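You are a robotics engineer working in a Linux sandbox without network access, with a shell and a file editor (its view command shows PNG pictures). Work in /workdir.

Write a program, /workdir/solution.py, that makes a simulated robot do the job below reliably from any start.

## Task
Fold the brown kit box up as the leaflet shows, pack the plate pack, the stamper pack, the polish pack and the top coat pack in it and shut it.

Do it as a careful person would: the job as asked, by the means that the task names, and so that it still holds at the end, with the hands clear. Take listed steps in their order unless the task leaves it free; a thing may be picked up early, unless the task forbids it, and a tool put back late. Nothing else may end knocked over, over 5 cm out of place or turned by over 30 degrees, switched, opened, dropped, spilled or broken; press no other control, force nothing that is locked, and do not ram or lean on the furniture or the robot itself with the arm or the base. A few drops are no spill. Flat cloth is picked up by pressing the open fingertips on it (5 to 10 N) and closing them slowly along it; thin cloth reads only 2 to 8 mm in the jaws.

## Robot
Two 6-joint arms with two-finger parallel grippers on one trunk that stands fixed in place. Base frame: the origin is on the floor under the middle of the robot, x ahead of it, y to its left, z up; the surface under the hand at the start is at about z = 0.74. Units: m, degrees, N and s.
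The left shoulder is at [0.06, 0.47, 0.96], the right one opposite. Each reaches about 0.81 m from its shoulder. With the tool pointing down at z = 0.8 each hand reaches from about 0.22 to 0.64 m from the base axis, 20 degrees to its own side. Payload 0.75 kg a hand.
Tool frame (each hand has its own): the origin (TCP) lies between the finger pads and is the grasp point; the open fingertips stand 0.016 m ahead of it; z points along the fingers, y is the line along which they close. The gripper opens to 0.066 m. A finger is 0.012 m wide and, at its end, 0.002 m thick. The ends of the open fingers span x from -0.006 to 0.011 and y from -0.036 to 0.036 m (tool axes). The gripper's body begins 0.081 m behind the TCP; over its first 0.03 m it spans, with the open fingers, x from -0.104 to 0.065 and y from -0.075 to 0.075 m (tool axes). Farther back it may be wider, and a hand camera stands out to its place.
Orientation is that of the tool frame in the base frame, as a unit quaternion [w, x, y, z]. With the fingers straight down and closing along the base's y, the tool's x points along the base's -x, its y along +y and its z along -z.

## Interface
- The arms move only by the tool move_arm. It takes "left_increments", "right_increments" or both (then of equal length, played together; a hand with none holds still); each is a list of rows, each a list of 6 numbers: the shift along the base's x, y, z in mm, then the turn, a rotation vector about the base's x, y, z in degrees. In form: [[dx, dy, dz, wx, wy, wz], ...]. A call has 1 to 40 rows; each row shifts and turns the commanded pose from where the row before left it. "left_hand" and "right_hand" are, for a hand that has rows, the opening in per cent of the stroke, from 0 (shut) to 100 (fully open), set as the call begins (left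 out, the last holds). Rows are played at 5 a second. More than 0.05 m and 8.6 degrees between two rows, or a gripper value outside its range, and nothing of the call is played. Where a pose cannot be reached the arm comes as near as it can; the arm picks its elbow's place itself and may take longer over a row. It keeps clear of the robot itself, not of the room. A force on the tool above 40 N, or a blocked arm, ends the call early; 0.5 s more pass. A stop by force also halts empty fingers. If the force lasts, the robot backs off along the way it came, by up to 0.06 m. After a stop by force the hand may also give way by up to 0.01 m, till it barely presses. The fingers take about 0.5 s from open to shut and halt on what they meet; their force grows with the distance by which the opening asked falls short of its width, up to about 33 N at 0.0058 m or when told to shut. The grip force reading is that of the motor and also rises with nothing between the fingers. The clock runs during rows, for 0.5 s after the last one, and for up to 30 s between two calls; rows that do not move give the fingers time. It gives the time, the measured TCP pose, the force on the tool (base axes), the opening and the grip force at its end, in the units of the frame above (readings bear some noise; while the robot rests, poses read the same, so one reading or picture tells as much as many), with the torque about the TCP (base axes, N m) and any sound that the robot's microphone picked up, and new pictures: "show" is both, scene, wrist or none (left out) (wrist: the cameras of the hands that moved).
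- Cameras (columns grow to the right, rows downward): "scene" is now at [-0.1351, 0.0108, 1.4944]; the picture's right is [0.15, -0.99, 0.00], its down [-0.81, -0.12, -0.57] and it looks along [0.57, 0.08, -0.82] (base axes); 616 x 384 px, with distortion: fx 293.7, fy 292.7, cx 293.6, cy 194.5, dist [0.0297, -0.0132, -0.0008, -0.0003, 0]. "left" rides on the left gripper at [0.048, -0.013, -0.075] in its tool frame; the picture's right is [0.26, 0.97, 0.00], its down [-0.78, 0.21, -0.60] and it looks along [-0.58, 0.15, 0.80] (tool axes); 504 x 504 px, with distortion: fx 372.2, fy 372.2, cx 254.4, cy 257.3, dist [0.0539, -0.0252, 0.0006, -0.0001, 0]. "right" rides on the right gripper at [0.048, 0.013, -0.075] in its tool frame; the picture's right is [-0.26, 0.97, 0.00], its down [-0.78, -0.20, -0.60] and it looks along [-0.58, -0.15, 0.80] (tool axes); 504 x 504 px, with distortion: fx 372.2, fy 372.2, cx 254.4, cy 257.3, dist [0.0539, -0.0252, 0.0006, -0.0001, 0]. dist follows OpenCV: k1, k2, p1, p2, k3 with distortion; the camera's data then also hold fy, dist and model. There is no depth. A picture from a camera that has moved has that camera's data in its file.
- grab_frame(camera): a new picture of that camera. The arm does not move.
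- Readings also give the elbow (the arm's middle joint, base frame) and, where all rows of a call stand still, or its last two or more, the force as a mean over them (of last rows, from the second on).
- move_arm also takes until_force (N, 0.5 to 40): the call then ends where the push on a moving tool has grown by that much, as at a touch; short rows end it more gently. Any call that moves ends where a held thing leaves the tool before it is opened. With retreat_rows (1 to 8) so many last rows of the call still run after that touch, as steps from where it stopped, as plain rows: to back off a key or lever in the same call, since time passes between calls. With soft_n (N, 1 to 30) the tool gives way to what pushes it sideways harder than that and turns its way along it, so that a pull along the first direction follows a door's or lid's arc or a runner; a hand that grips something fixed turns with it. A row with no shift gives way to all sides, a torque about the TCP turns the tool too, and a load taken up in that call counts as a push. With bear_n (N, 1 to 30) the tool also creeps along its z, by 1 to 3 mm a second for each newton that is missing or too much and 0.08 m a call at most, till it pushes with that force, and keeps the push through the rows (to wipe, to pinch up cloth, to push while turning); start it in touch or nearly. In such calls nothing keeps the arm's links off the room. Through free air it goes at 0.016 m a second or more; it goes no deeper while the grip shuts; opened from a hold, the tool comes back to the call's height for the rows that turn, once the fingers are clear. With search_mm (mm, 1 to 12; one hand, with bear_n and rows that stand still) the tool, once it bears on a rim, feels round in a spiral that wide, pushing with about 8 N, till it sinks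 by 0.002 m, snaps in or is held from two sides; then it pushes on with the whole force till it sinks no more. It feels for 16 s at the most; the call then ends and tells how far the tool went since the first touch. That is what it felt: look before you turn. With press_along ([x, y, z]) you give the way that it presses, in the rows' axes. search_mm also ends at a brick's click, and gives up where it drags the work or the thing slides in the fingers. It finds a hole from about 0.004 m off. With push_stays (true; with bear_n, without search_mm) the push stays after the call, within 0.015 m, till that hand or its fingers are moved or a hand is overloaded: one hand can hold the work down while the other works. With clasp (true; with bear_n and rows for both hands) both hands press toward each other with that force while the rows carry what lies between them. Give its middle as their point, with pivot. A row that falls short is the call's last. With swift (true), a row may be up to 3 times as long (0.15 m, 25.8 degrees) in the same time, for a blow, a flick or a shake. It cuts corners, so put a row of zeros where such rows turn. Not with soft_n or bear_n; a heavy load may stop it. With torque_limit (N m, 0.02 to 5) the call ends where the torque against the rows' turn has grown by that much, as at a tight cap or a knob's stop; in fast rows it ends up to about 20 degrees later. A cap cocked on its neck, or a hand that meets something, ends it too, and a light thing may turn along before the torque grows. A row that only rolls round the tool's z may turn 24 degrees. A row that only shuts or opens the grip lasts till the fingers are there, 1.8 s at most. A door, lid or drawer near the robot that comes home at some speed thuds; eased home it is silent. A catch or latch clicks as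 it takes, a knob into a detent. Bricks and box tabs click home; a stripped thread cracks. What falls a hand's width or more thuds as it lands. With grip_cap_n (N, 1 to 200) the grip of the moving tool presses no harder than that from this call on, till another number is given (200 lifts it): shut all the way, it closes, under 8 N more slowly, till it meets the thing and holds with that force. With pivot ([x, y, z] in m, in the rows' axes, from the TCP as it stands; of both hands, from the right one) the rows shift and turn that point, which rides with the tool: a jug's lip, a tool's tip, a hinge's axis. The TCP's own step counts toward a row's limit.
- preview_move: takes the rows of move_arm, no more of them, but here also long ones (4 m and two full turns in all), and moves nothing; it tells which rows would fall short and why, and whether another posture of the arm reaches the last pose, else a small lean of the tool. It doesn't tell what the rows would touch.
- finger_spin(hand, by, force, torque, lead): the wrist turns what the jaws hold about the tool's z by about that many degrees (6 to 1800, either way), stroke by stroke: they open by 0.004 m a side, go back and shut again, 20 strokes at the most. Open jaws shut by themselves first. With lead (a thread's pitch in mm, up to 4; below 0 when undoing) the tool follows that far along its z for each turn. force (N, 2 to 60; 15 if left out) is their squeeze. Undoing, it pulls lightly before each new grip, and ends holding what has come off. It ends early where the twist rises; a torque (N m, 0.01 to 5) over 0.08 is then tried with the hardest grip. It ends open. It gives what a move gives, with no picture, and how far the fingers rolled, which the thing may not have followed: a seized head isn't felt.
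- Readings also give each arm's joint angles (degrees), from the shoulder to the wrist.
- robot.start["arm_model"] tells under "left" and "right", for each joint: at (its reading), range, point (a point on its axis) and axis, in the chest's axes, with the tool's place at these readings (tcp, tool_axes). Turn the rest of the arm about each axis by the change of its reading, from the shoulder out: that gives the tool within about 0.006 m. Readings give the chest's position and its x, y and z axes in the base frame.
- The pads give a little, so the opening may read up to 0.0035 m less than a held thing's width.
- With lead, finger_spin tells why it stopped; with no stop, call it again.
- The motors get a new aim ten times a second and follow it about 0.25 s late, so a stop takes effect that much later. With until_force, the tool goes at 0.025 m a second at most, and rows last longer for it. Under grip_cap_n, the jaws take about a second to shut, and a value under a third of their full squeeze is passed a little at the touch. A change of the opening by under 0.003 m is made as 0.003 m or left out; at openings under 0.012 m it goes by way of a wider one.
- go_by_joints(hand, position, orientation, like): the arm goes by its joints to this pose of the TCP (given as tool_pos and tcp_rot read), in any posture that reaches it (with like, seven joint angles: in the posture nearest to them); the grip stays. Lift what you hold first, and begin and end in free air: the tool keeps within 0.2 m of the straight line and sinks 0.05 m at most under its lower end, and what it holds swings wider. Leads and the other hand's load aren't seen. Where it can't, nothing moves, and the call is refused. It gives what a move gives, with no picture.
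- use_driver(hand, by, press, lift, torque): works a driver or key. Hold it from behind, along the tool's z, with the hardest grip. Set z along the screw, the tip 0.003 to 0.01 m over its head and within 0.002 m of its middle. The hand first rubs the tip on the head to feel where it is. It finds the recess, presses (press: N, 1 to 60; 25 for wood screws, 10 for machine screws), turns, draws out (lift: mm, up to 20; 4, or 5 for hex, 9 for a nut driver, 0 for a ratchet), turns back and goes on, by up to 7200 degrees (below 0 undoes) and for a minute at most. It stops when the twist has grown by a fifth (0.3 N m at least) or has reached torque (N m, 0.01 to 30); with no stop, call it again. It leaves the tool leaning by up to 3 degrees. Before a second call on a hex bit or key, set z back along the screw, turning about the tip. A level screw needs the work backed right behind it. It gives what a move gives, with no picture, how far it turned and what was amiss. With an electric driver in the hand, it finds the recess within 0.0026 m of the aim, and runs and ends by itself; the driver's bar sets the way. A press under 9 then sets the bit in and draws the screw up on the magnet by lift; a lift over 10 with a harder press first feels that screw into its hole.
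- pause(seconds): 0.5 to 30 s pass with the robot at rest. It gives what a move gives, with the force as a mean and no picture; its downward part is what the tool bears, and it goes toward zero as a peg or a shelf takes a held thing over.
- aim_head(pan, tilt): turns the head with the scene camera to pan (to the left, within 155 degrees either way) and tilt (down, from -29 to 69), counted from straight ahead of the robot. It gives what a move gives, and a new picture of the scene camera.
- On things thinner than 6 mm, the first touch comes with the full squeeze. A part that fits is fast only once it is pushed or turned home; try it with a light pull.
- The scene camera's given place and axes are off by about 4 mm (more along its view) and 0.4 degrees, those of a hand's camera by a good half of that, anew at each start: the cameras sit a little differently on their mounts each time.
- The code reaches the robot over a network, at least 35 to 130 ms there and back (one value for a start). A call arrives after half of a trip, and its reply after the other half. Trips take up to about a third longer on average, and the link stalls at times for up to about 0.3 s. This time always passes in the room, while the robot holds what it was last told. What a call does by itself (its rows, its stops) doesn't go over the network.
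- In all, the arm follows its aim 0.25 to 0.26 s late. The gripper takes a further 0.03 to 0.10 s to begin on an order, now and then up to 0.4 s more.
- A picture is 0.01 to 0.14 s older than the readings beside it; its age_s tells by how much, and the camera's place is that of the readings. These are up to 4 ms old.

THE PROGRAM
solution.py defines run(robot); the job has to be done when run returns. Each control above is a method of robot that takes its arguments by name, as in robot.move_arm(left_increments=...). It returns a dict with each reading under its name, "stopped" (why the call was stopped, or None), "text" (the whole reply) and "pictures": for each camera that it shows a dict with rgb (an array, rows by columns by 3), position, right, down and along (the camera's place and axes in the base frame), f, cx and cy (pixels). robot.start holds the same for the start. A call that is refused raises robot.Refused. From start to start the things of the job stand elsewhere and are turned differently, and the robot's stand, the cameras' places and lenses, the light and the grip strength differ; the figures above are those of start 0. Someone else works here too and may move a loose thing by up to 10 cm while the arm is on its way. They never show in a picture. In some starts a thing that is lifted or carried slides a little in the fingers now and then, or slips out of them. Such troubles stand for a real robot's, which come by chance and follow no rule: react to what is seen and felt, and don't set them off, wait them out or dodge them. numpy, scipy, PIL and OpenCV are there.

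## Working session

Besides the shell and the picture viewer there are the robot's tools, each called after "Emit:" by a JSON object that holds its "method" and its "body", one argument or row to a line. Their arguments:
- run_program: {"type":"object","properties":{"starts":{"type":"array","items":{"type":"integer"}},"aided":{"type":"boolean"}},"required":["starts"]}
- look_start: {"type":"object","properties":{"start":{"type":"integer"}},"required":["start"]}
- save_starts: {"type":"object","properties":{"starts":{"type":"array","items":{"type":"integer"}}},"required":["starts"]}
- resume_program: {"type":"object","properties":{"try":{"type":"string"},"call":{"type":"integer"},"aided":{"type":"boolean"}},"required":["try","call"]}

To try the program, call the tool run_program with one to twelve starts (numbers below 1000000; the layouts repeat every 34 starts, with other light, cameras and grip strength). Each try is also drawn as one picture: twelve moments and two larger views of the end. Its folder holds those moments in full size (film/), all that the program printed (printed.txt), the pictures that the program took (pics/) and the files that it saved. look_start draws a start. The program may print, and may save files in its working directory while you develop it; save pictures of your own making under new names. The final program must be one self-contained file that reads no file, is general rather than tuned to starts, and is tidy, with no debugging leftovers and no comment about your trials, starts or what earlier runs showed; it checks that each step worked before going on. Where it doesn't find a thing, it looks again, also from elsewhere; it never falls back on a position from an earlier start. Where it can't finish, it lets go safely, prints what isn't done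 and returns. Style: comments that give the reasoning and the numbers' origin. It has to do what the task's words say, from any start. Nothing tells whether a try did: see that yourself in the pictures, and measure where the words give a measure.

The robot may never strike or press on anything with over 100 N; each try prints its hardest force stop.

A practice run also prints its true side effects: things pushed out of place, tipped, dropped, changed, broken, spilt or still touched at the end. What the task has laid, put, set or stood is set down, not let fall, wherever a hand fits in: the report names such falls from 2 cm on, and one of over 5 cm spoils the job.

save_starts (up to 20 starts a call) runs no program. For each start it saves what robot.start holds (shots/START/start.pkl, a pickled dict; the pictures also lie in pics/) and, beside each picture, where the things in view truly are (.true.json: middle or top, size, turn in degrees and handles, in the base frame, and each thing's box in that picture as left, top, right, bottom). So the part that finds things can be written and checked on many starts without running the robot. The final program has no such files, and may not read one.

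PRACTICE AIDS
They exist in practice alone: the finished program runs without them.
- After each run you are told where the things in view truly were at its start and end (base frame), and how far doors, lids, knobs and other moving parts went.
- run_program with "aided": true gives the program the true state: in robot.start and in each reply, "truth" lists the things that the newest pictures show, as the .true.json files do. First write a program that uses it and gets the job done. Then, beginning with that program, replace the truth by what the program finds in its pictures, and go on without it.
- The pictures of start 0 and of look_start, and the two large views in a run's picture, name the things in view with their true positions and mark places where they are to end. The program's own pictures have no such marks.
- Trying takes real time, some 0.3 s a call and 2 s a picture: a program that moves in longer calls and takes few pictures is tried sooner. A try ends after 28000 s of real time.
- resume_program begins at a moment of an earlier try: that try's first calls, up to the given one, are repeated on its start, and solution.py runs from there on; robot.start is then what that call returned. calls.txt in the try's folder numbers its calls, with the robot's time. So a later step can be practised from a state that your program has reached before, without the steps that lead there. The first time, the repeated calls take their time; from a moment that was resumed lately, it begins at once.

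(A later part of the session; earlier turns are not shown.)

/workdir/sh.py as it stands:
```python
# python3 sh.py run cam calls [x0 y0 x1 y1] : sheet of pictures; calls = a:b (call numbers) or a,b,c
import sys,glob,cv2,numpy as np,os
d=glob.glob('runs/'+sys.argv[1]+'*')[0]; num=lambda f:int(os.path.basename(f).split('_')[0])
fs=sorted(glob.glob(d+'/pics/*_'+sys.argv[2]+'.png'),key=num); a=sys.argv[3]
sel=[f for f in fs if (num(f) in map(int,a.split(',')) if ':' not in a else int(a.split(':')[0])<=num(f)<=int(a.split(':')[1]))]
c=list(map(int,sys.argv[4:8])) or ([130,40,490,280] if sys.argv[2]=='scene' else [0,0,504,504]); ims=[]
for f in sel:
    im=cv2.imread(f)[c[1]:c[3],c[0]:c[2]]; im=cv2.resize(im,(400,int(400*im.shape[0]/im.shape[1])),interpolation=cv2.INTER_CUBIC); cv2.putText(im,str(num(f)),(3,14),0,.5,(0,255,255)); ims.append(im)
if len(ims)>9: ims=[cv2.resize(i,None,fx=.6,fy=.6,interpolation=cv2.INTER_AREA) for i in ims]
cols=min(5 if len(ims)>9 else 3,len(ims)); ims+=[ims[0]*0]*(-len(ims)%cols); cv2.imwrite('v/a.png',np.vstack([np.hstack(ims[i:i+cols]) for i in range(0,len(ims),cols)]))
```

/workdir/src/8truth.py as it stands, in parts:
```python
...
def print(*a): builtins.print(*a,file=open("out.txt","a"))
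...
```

View /workdir/v/a.png

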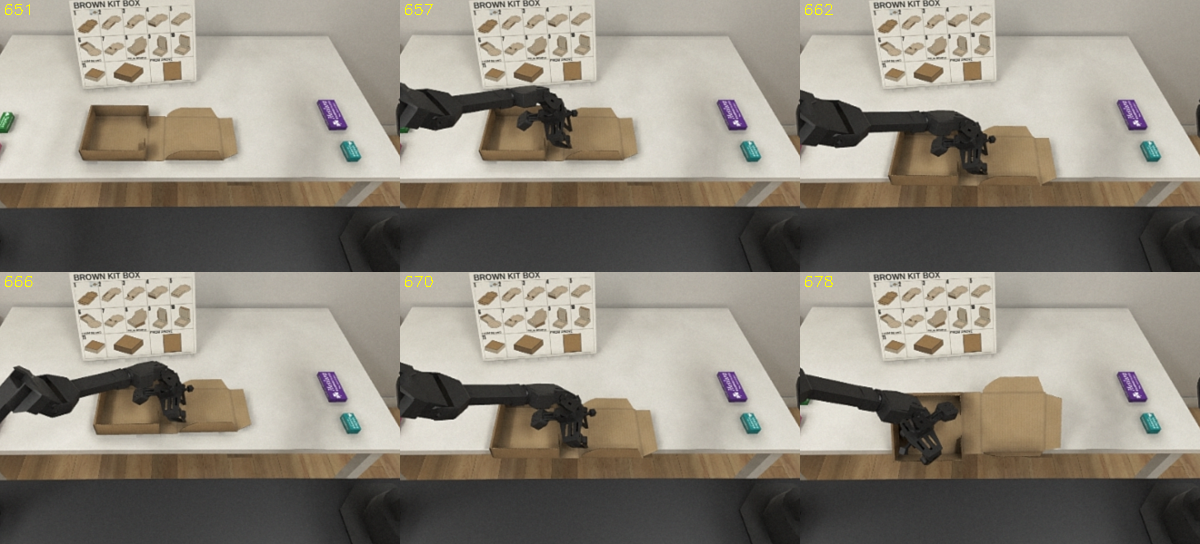

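```bash
cd /workdir && sed -n '/SAVE front_wall/,$p' runs/069_start2/out.txt | cut -c1-140 | head -14; cat > tr.py <<'E'
# python3 tr.py run a b [l|r] : compact trace
import sys,glob,re
d=glob.glob('runs/'+sys.argv[1]+'*')[0]; a,b=int(sys.argv[2]),int(sys.argv[3]); w=sys.argv[4] if len(sys.argv)>4 else 'lr'
for l in open(d+'/trace.txt'):
    n=int(l.split()[0])
    if a<=n<=b:
        o=[str(n)]
        for h,p,g,u,F,gap in re.findall(r'([lr]) \[(.*?)\] g\[(.*?)\] p\[(.*?)\] f\[.*?\] F\[(.*?)\] gap(\S+)',l):
            f=lambda s:','.join('%.0f'%float(x) for x in s.replace(',',' ').split())
            if h in w: o.append(f'{h} {f(p)} g{f(g)} p{f(u)} F{f(F)} o{float(gap):.0f}')
        print(' '.join(o).replace('-0,','0,').replace('-0 ','0 ').replace(' p0,0,0',''))
E
python3 tr.py 069_start2 455 482 l;  python3 tr.py 069_start2 476 482 r
```

```text
440 639s SAVE front_wall front=90 fs=90/90 ns=90
    480 stopped in row 1 (left hand): the force on the tool passed its limit at 40 N (the readings are from after the stop); the commanded p
STUCK the arm fell short (stopped in row 1 (left hand): the force on the tool passed its limit at 40 N (the readings are from after the stop
483 stuck fbe=0/97 | 399 20 2 / 387 15 3
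    500 stopped in row 3 (right hand): the force on the tool passed its limit at 40 N (the readings are from after the stop); the commanded 
STUCK the arm fell short (stopped in row 3 (right hand): the force on the tool passed its limit at 40 N (the readings are from after the sto
503 stuck fbe=0/94 | 401 20 3 / 389 18 4
    518 stopped in row 3 (right hand): the force on the tool passed its limit at 40 N (the readings are from after the stop); the commanded 
STUCK the arm fell short (stopped in row 3 (right hand): the force on the tool passed its limit at 40 N (the readings are from after the sto
521 stuck fbe=0/109 | 404 21 4 / 391 19 4
    536 stopped in row 3 (right hand): the force on the tool passed its limit at 40 N (the readings are from after the stop); the commanded 
STUCK the arm fell short (stopped in row 3 (right hand): the force on the tool passed its limit at 40 N (the readings are from after the sto
539 stuck fbe=0/119 | 406 22 4 / 392 19 4
Stopped, since the arm fell short (stopped in row 3 (right hand): the force on the tool passed its limit at 40 N (the readings are from afte
455 l 269,520,989 g3,1,1 F2,-1,0 o66
456 l 269,521,989 g3,1,1 F2,0,0 o66
457 l 394,113,868 g0,0,2 F-6,5,1 o66
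458 l 392,115,807 g2,-2,1 F2,-2,4 o66
459 l 394,113,807 g0,0,1 F2,-1,5 o66
461 l 396,112,794 g-2,1,-2 F1,-2,6 o66
462 l 396,111,794 g-2,2,-4 F0,0,8 o66
463 l 396,115,794 g-2,-2,-2 p0,0,-12 F-2,2,19 o66
464 l 396,116,794 g-2,-3,-2 p0,0,-13 F0,1,20 o66
465 l 396,116,794 g-2,-3,-2 p0,-1,-13 F-3,4,19 o66
466 l 396,115,794 g-2,-2,-2 p0,-1,-13 F-3,3,18 o66
467 l 396,114,794 g-2,-1,-2 p0,-1,-13 F2,0,18 o66
468 l 396,114,794 g-2,-1,-2 p0,-1,-13 F2,0,18 o66
469 l 396,113,794 g-2,-1,-2 p0,-1,-13 F2,0,19 o66
471 l 396,113,794 g-2,0,-2 p0,-1,-13 F2,-1,19 o66
472 l 396,113,794 g-2,0,-2 p0,-1,-13 F2,-1,19 o66
473 l 396,113,794 g-2,0,-2 p0,-1,-13 F1,0,19 o66
474 l 396,113,794 g-2,0,-2 p0,-1,-13 F2,0,18 o66
475 l 396,113,794 g-1,0,-2 p0,-1,-13 F0,1,19 o66
476 l 396,113,794 g-1,0,-2 p0,-1,-13 F2,0,19 o66
477 l 396,114,794 g-2,-1,-1 p0,-1,-13 F1,1,19 o66
478 l 396,113,794 g-2,0,-1 p0,-1,-13 F0,1,18 o66
479 l 396,113,794 g-2,0,-1 p0,-1,-13 F1,1,18 o66
480 l 395,114,792 g-1,-1,1 p0,-1,-13 F0,0,1 o66
481 l 396,115,791 g-2,-2,1 p0,-1,-13 F-2,3,-2 o66
482 l 396,114,792 g-2,-1,1 p0,-1,-13 F-1,1,-2 o66
476 r 495,-117,768 g1,3,4 F-6,-4,2 o6
477 r 477,-24,772 g-1,-1,0 F-6,-5,3 o4
478 r 478,-24,772 g-1,-1,0 F-4,-4,3 o4
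479 r 448,-66,772 g0,0,0 F11,12,-5 o5
480 r 448,-66,772 g0,1,0 F-8,-7,0 o2
481 r 448,-66,772 g0,0,0 F-3,0,1 o2
482 r 448,-67,772 g0,2,0 F4,4,0 o2
```

```bash
cd /workdir && grep -E '^(480|500|518) ' runs/069_start2/calls.txt | cut -c1-420; grep -n '^ *480 ' runs/069_start2/out.txt | cut -c1-400; python3 tr.py 069_start2 492 501; ls runs/069_start2/pics | awk -F_ '$1>=495 && $1<=530' | grep png | tr '\n' ' '
```

```text
480 715.3 s move_arm
500 744.9 s move_arm
518 768.9 s move_arm
37:    480 stopped in row 1 (left hand): the force on the tool passed its limit at 40 N (the readings are from after the stop); the commanded pose is now the measured one
492 l 270,520,991 g0,0,-1 F5,1,2 o66 r 449,-69,873 g-1,2,-3 F0,0,-5 o30
493 l 269,521,991 g1,-1,-1 F5,-1,0 o66 r 271,-519,990 g-1,-1,0 F6,0,2 o66
495 l 269,521,991 g1,-1,-1 F3,0,-1 o66 r 406,-57,868 g-1,2,2 F-8,-7,1 o66
496 l 269,521,991 g1,-1,-1 F3,0,-1 o66 r 409,-40,778 g-4,-14,-23 F-7,-4,18 o66
497 l 269,521,991 g1,-1,-1 F2,0,0 o66 r 410,-40,777 g-4,-15,-22 F-10,-6,26 o66
498 l 269,521,991 g1,-1,-1 F3,0,-1 o66 r 410,-38,777 g-5,-16,-22 F-11,-6,31 o66
500 l 269,521,991 g1,-1,-1 F2,1,2 o66 r 411,-36,777 g-5,-18,-36 F-2,-1,0 o66
501 l 269,521,991 g2,-1,-1 F-4,-2,-4 o66 r 410,-36,777 g-5,-18,-36 F-1,0,-1 o66
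499_right.png 513_scene.png 514_left.png 515_right.png 524_scene.png 529_scene.png 
```

```bash
cd /workdir && for s in 8 14 24 27 31 33; do echo "== $s"; sed -n '/SAVE pack_all/,$p' runs/069_start$s/out.txt | grep -v -E '^ ' | cut -c1-110 | head -${N:-17}; done
```

```text
== 8
835 1212s SAVE pack_all 
858 left up flap=70/68 | 368 9 -0 / 354 5 0
861 measured back front=90/90 back=46/2? lid=0/4 flap=70/71 | 367 11 -1 / 354 6 0
865 corner back=88/91 lid=17/57
873 at -42 100 front=90 lid=17/69 flap=70/124? | 367 11 -1 / 352 10 0
875 at -45 79 lid=17/78 | 367 11 -1 / 352 11 0
877 at -45 79 back=88 | 367 11 -1 / 354 13 -1
880 at -45 53 front=90/90 lid=17/90 flap=70/22
887 measured lid front=90? back=90/85? lid=60/65? flap=88/45? fbe=90/93?
STUCK the lid sprang open again
888 stuck 
900 corner lid=60/68 | 368 12 -2 / 354 13 -1
908 at -42 100 lid=60/90 flap=88/36 | 368 12 -2 / 369 -2 -2 t14
910 at -45 79 back=90/87 flap=88/29 nw=91/96
912 at -45 79 flap=88/6
915 at -45 53 lid=60/92 flap=88/2
922 measured lid back=90/85? lid=62/68? flap=88/23? | 369 10 -2 / 358 -5 -3
== 14
919 1322s SAVE pack_all  | 390 2 -0 / 383 -3 0
940 left up  | 392 1 -0 / 382 -3 0
943 measured back back=45/2? lid=0/4 | 391 2 -0 / 382 -2 0
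947 corner front=90/90 back=88/91 lid=17/50 flap=70/67 fbe=90/102 nbe=90/102 | 391 2 -0 / 385 -1 1
956 at -42 100 front=90 back=88/87 lid=17/84 flap=70/115? fbe=90 fw=91/96 nbe=90 | 391 2 -0 / 399 -8 -1 t10
958 at -45 79 lid=17/87 | 391 2 -0 / 401 -11 -2 t6
960 at -45 79  | 391 2 -0 / 402 -12 -2 t5
963 at -45 53 lid=17/94 | 391 2 -0 / 401 -16 0
970 measured lid back=90/87 lid=74/84? flap=88/115? nw=91/92? | 391 2 -0 / 394 -40 1
STUCK the lid sprang open again
971 stuck 
STUCK the right hand cannot reach [ 0.6 -0.   0.9]
979 stuck  | 408 -36 91 / 394 -40 1
STUCK the right hand cannot reach [ 0.6 -0.   0.9]
987 stuck 
STUCK the right hand cannot reach [ 0.6 -0.   0.9]
995 stuck 
== 24
851 1262s SAVE pack_all  | 361 1 1 / 348 -2 1
874 left up flap=70/67 | 360 1 0 / 348 -2 1
877 measured back flap=70/72 | 361 1 1 / 348 -2 1
STUCK the lid did not come up
878 stuck 
910 left up front=90/90 flap=70/67 | 361 1 0 / 349 -2 1
913 measured back flap=70/73 | 362 1 1 / 349 -2 1
STUCK the lid did not come up
914 stuck 
946 left up flap=70/67 | 362 -0 1 / 349 -2 1
949 measured back back=46/0? lid=0/8 flap=70/73 | 362 1 0 / 349 -1 1
953 corner back=88/90 lid=17/61
961 at -42 100 front=90 lid=17/69 flap=70/126? | 362 1 0 / 347 6 2
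963 at -45 79 lid=17/78
965 at -45 79 back=88/86 fbe=90 nbe=90 | 362 1 0 / 350 9 0
968 at -45 53 back=88/90 lid=17/89 flap=70/27
975 measured lid back=90/85? lid=57/64? flap=88/50? | 362 2 0 / 350 9 0
== 27
889 1361s SAVE pack_all  | 363 -5 -1 / 346 1 -1
911 left up  | 363 -5 -0 / 346 4 -1
914 measured back front=90/90 back=45/0? lid=0/13 | 363 -5 0 / 346 3 -1
918 corner back=88/91 lid=17/46 fbe=90/111 nbe=90/112 | 363 -5 0 / 349 1 -1
926 at -42 100 front=90 back=88/87 lid=17/85 flap=70/114? fbe=90 nbe=90 | 363 -5 0 / 361 6 0 t12
928 at -45 79 lid=17/90 fw=91/98 | 363 -5 0 / 362 7 0 t9
930 at -45 79  | 363 -5 0 / 363 9 0 t11
933 at -45 53 fw=91/96 | 363 -5 0 / 367 15 -1 t6
940 measured lid back=90/87? lid=55/91? flap=88/114? fw=91/90? nw=91/88? | 363 -5 0 / 362 -5 0
STUCK the lid sprang open again
941 stuck 
955 corner lid=55/66 flap=88/90 | 379 -6 1 / 362 -5 0
963 at -42 100 lid=55/76 flap=88/122? | 379 -6 1 / 362 -6 0
965 at -45 79 lid=55/82
967 at -45 79 lid=55/80
970 at -45 53 lid=55/92
977 measured lid lid=85/89 | 379 -8 1 / 362 -6 0
== 31
1013 1492s SAVE pack_all 
1036 left up front=90/90 | 365 11 -0 / 353 11 0
1039 measured back back=45/-0? lid=0/7 | 363 12 -0 / 353 12 0
1043 corner back=88/91 lid=17/57 fbe=90/101 nbe=90/101 | 363 12 -0 / 354 12 0
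1051 at -42 100 front=90 lid=17/74 flap=70/114? fbe=90/95 nbe=90/94 | 363 12 -0 / 354 13 0
1053 at -45 79 lid=17/81 | 363 12 -0 / 354 13 1
1055 at -45 79 back=88/89 | 363 12 -0 / 354 14 0
1058 at -45 53 lid=17/93
1065 measured lid back=90/88? lid=88/94? flap=88/114? | 363 11 -0 / 354 14 0
1067 1610s SAVE shut 
== 33
963 1395s SAVE pack_all  | 359 1 1 / 348 -7 0
987 left up  | 361 -1 0 / 348 -8 0
990 measured back front=90/90 back=45/0? lid=0/6 | 359 -0 0 / 348 -7 0
994 corner back=88/90 lid=17/58
1003 at -42 100 front=90 lid=17/72 flap=70/112? | 359 -0 0 / 347 -6 0
1005 at -45 79 lid=17/80
1007 at -45 79 back=88/89 | 359 -0 0 / 348 -5 0
1010 at -45 53 lid=17/92
1017 measured lid back=90/88? lid=88/94? flap=88/112? | 359 -1 0 / 348 -4 0
1019 1513s SAVE shut 
```

```bash
cd /workdir && ls runs/069_start8/pics | awk -F_ '$1>=895 && $1<=935' | grep png | tr '\n' ' '; python3 tr.py 069_start8 861 881
```

```text
897_scene.png 905_scene.png 907_scene.png 909_scene.png 912_scene.png 919_scene.png 920_scene.png 921_left.png 922_right.png 927_scene.png 932_scene.png 862 l 367,104,794 g0,-3,-1 p0,-1,-13 F0,2,17 o66 r 366,4,934 g1,-2,0 F-6,-7,2 o0
863 l 367,104,794 g0,-3,-1 p0,-1,-13 F0,0,17 o66 r 365,-73,812 g0,-2,-2 F-1,0,5 o66
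864 l 367,104,794 g0,-3,-1 p0,-1,-13 F1,2,17 o66 r 369,-86,772 g-4,0,-4 F-2,-8,-2 o66
866 l 371,161,821 g-2,0,-1 F8,-8,-5 o66 r 368,-83,773 g-3,-4,-5 F-1,-4,-3 o66
867 l 370,162,900 g-1,-1,0 F-1,2,-6 o66 r 368,-82,773 g-3,-4,-5 F-1,-3,-3 o66
868 l 370,95,901 g-2,-2,-1 F-9,9,-2 o60 r 368,-82,774 g-3,-5,-6 F0,-4,-3 o66
869 l 369,93,901 g-1,-1,-1 F-4,5,0 o60 r 369,-82,774 g-3,-5,-6 F0,-3,-2 o66
870 l 367,93,847 g0,-1,-2 F2,-2,4 o60 r 369,-81,774 g-4,-5,-6 F0,-2,-2 o66
871 l 365,84,848 g3,0,-2 F8,-10,-2 o38 r 369,-81,774 g-4,-5,-6 F0,-2,-4 o66
872 l 364,67,833 g3,4,-2 p0,-2,0 F2,-1,6 o38 r 369,-81,774 g-4,-5,-6 p0,1,0 F1,-3,-4 o66
874 l 364,69,812 g4,4,-3 p0,-2,0 F2,0,4 o38 r 369,-81,774 g-4,-5,-6 p0,1,0 F0,-2,-3 o66
876 l 367,71,824 g1,5,-7 F-8,11,5 o42 r 368,-80,774 g-3,-6,-6 F0,-1,-2 o66
878 l 365,87,815 g3,1,-2 F2,-4,1 o64 r 368,-80,775 g-2,-7,-7 F-2,-1,-2 o66
879 l 366,88,794 g2,1,-4 p0,0,-2 F0,-1,12 o64 r 368,-80,775 g-2,-7,-7 F-2,-1,-2 o66
881 l 366,88,794 g2,1,-4 p0,0,-2 F0,1,13 o64 r 368,-80,776 g-2,-7,-8 F1,0,-1 o66
```

```bash
cd /workdir && python3 sh.py 069_start8 scene 897,905,907,909,912,919 200 120 420 290
```

```text
(no output)
```

View /workdir/v/a.png

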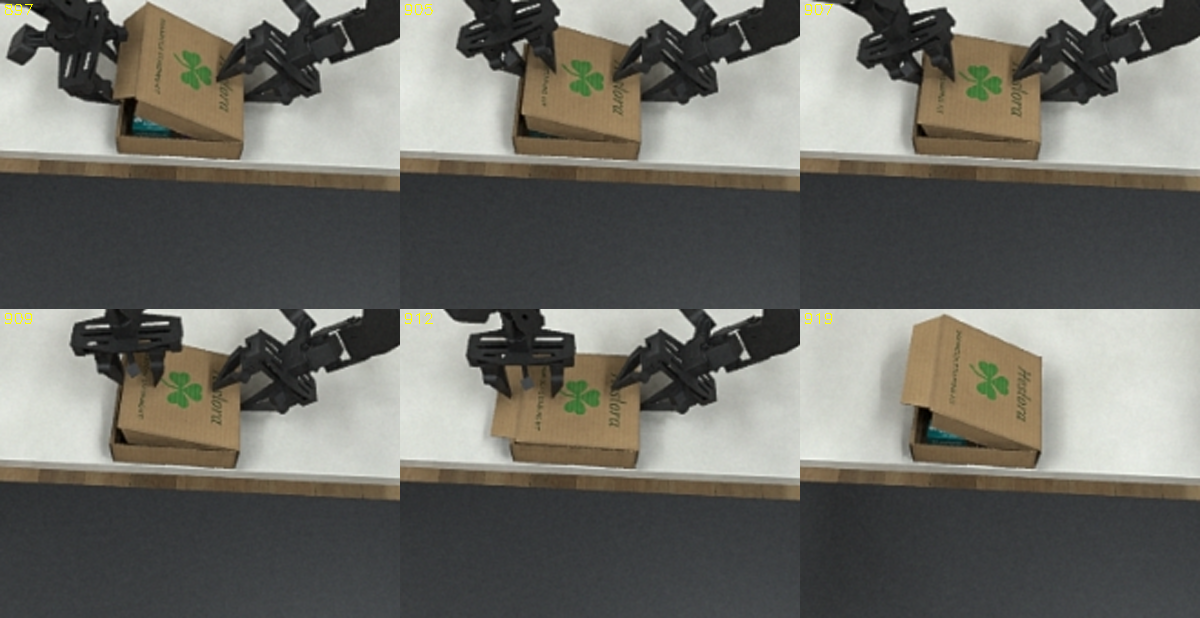

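```bash
cd /workdir && ls runs/069_start24/pics | awk -F_ '$1>=900 && $1<=990' | grep png | tr '\n' ' '; python3 tr.py 069_start24 866 877 r; python3 tr.py 069_start24 944 949 r; python3 tr.py 069_start8 856 861 r
```

```text
908_scene.png 911_scene.png 912_scene.png 913_left.png 914_right.png 921_scene.png 924_scene.png 934_right.png 944_scene.png 947_scene.png 948_scene.png 949_left.png 950_right.png 957_scene.png 960_scene.png 970_right.png 980_scene.png 983_scene.png 987_scene.png 866 r 362,-349,794 g-1,0,1 F2,1,4 o40
867 r 361,-337,756 g0,2,2 F-7,-2,4 o40
868 r 362,-338,756 g0,2,2 F-2,-3,4 o1
869 r 360,-246,931 g2,0,1 F-8,-9,-3 o1
870 r 360,-245,932 g1,-1,0 F-4,-5,-1 o1
871 r 362,-329,808 g-1,2,-1 F3,1,5 o1
872 r 362,-329,808 g0,2,0 F1,1,1 o40
873 r 361,-370,871 g1,0,-1 F9,2,-3 o40
875 r 364,-360,749 g-3,2,3 F-6,2,5 o0
876 r 359,-243,896 g2,1,-1 F-2,-2,-7 o0
944 r 366,-329,807 g0,2,0 F1,2,-1 o40
945 r 366,-371,872 g-1,-1,-2 F9,3,-4 o40
947 r 367,-359,750 g-1,1,2 F-6,2,5 o0
948 r 365,-245,896 g-1,2,-1 F-1,-2,-6 o0
856 r 368,-318,808 g-2,0,-1 F1,1,0 o40
857 r 365,-362,871 g0,0,-1 F8,3,-1 o40
859 r 372,-350,753 g-6,1,-1 F-6,1,5 o0
860 r 366,-233,897 g0,-1,-2 F1,-2,-6 o0
```

```bash
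cd /workdir && python3 sh.py 069_start24 scene 908,911,944,947,980,983 220 120 500 290
```

```text
(no output)
```

View /workdir/v/a.png

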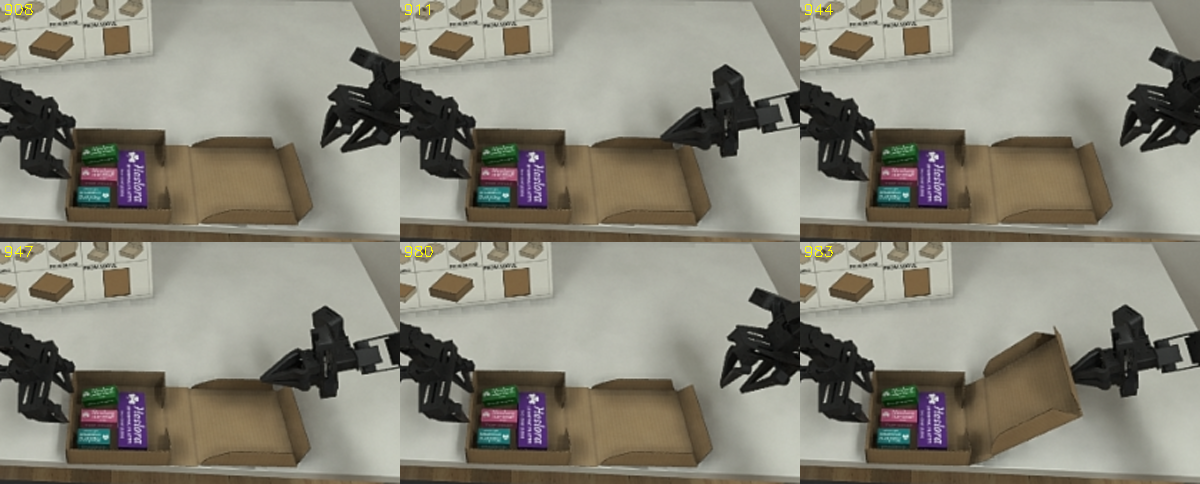

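```bash
cd /workdir && python3 tr.py 069_start27 916 925 | cut -c1-150; python3 tr.py 069_start14 946 955 | cut -c1-150; python3 tr.py 069_start31 1042 1046 r; python3 tr.py 069_start33 993 997 r; sed -n '/SAVE near_side/,/SAVE back_ears/p' runs/069_start33/out.txt | grep -B3 -A3 STUCK | cut -c1-150
```

```text
916 l 361,83,810 g1,-2,0 F0,1,6 o65 r 361,-97,792 g1,1,0 p0,1,-13 F0,-1,17 o66
917 l 367,101,775 g-5,-8,-7 F-10,19,7 o65 r 364,-100,792 g-2,4,1 p0,1,-13 F-1,-3,17 o66
919 l 366,94,777 g-4,-1,-9 F-4,6,3 o66 r 364,-154,820 g-1,0,0 F7,7,-5 o66
920 l 366,93,777 g-4,-1,-9 F-4,7,3 o66 r 367,-154,902 g-4,-1,-2 F0,0,-5 o66
921 l 367,93,777 g-4,0,-9 F-4,6,4 o66 r 363,-88,900 g0,1,0 F-7,-9,-1 o60
922 l 367,92,777 g-4,0,-9 F-3,5,2 o66 r 363,-88,900 g-1,1,0 F-7,-8,-1 o60
923 l 371,97,776 g-9,-5,-8 F-2,8,5 o66 r 372,-104,842 g-9,18,3 F1,-9,9 o58
924 l 370,96,776 g-8,-3,-8 F-2,9,4 o66 r 368,-90,846 g-5,11,0 F5,0,2 o37
925 l 376,103,775 g-14,-11,-7 p0,-1,0 F-2,15,7 o66 r 376,-81,828 g-13,17,2 p0,2,0 F1,-12,10 o36
946 l 389,94,794 g0,-1,-1 p0,-1,-13 F0,2,19 o66 r 398,-101,775 g-7,6,-7 F-5,-6,0 o66
948 l 391,151,821 g1,1,-1 F8,-7,-4 o66 r 396,-98,776 g-6,2,-8 F-4,-5,1 o66
949 l 391,150,901 g1,2,-1 F-2,1,-6 o66 r 396,-97,776 g-6,2,-8 F-3,-4,1 o66
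950 l 393,87,900 g-2,-3,0 F-8,12,0 o60 r 396,-97,776 g-6,2,-8 F-3,-4,0 o65
951 l 394,86,900 g-2,-3,0 F-10,12,-1 o60 r 396,-97,776 g-6,2,-8 F-3,-4,1 o65
952 l 390,84,900 g2,0,0 F1,-1,5 o60 r 396,-97,776 g-6,2,-8 F-2,-4,0 o66
953 l 402,100,845 g-10,-17,0 F1,9,9 o58 r 401,-102,776 g-11,7,-8 F-2,-7,2 o66
954 l 398,86,848 g-6,-10,-1 F7,-1,3 o37 r 401,-101,775 g-10,6,-7 F-1,-9,4 o66
955 l 407,79,830 g-16,-17,1 p0,-2,0 F2,11,9 o36 r 407,-109,774 g-16,14,-6 p0,1,0 F0,-14,4 o66
1042 r 368,-90,771 g-6,4,-3 F-2,-4,-3 o66
1044 r 368,-89,771 g-6,4,-3 F0,-2,-2 o66
1045 r 368,-88,771 g-6,3,-3 F-1,-3,-3 o66
1046 r 368,-88,772 g-6,2,-4 F1,-3,-2 o66
993 r 362,-99,770 g-3,2,-2 F0,-3,-6 o66
995 r 362,-98,770 g-3,1,-2 F0,-2,-6 o66
996 r 362,-98,771 g-3,0,-3 F0,-1,-5 o66
997 r 363,-98,772 g-4,0,-4 F0,-1,-4 o66
510 press 20 heel [ 81.8 -86.6  52.4] F26  | 403 109 4 / 397 102 4
516 measured front front=91/90 top=90/88 inner=90/91 | 404 109 4 / 397 102 4
518 724s SAVE front_wall front=90 fs=90 ns=90
STUCK the right hand cannot reach [ 0.4 -0.1  0.7]
524 stuck nbe=0/-8 | 412 33 2 / 404 26 3
578 nudged fbe=0/98 nbe=0/-6 | 398 21 3 / 390 13 3
582 ear fbe=90/94
```

```bash
cd /workdir && for k in "near wing:nw" "far wing:fw" "near side:ns" "far side:fs" "flap:flap"; do echo -n "${k%:*}: "; cat runs/06[4-9]*/out.txt | grep "measured ${k%:*}" | grep -o " ${k#*:}=[0-9/?-]*" | tr -d '\n' | sed "s/ ${k#*:}=/ /g"; echo; done; grep -c 'moved?' runs/06[2-9]*/out.txt | grep -v ':0'; python3 tr.py 069_start11 650 656 l
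```

```text
near wing:  76/91 80/91 80/89 85/92 85/92 70/76 85/95 93/95 93/96 85/95 85/97 80/97
far wing:  90/95 8/0 90/96 87/94 -3/0 87/96 90/95 1/7 90/98 13/4 90/100 88/100 17/9 84/96 80/98 85/100
near side:  100/84 83 82/86 116/83 109/84 104/85 86 109/83 94/85 86/85 115/84 95/84 84 81/82 14/4 111/82 14/0 100/83 77/75 84/85 115/87 79/87 86/88 80/87 80/87 15/0 0 80/86 78/84
far side:  83/87 6/7 88/86 90/86 89/86 89/86 88/86 89/85 88/85 85/86 90/84 89/86 84/86 10/9 89/85 7/8 85/87 31/6 89/84 89/85 89/86 84/87 83/87 89/88 82/88 81/89 78/88 82/88 82/88
flap:  67/70 64/66 67/69 65/68 63/65 63/65 69/69 64/65 66/68 65/67 69/71
runs/069_start11/out.txt:2
runs/069_start14/out.txt:2
650 l 366,-35,780 g-14,-3,-4 p2,0,0 F-2,-3,-7 o66
651 l 424,-37,759 g-12,0,-9 p2,0,0 F-7,10,6 o66
652 l 431,-34,759 g-19,-3,-9 p2,0,0 F-4,5,5 o66
653 l 373,-40,781 g-5,2,-13 F3,-4,0 o66
654 l 373,-40,781 g-4,2,-13 F3,-4,1 o66
655 l 370,-38,781 g-2,0,-1 F1,0,-6 o66
656 l 370,-40,872 g-1,2,-2 F0,1,-5 o66
```

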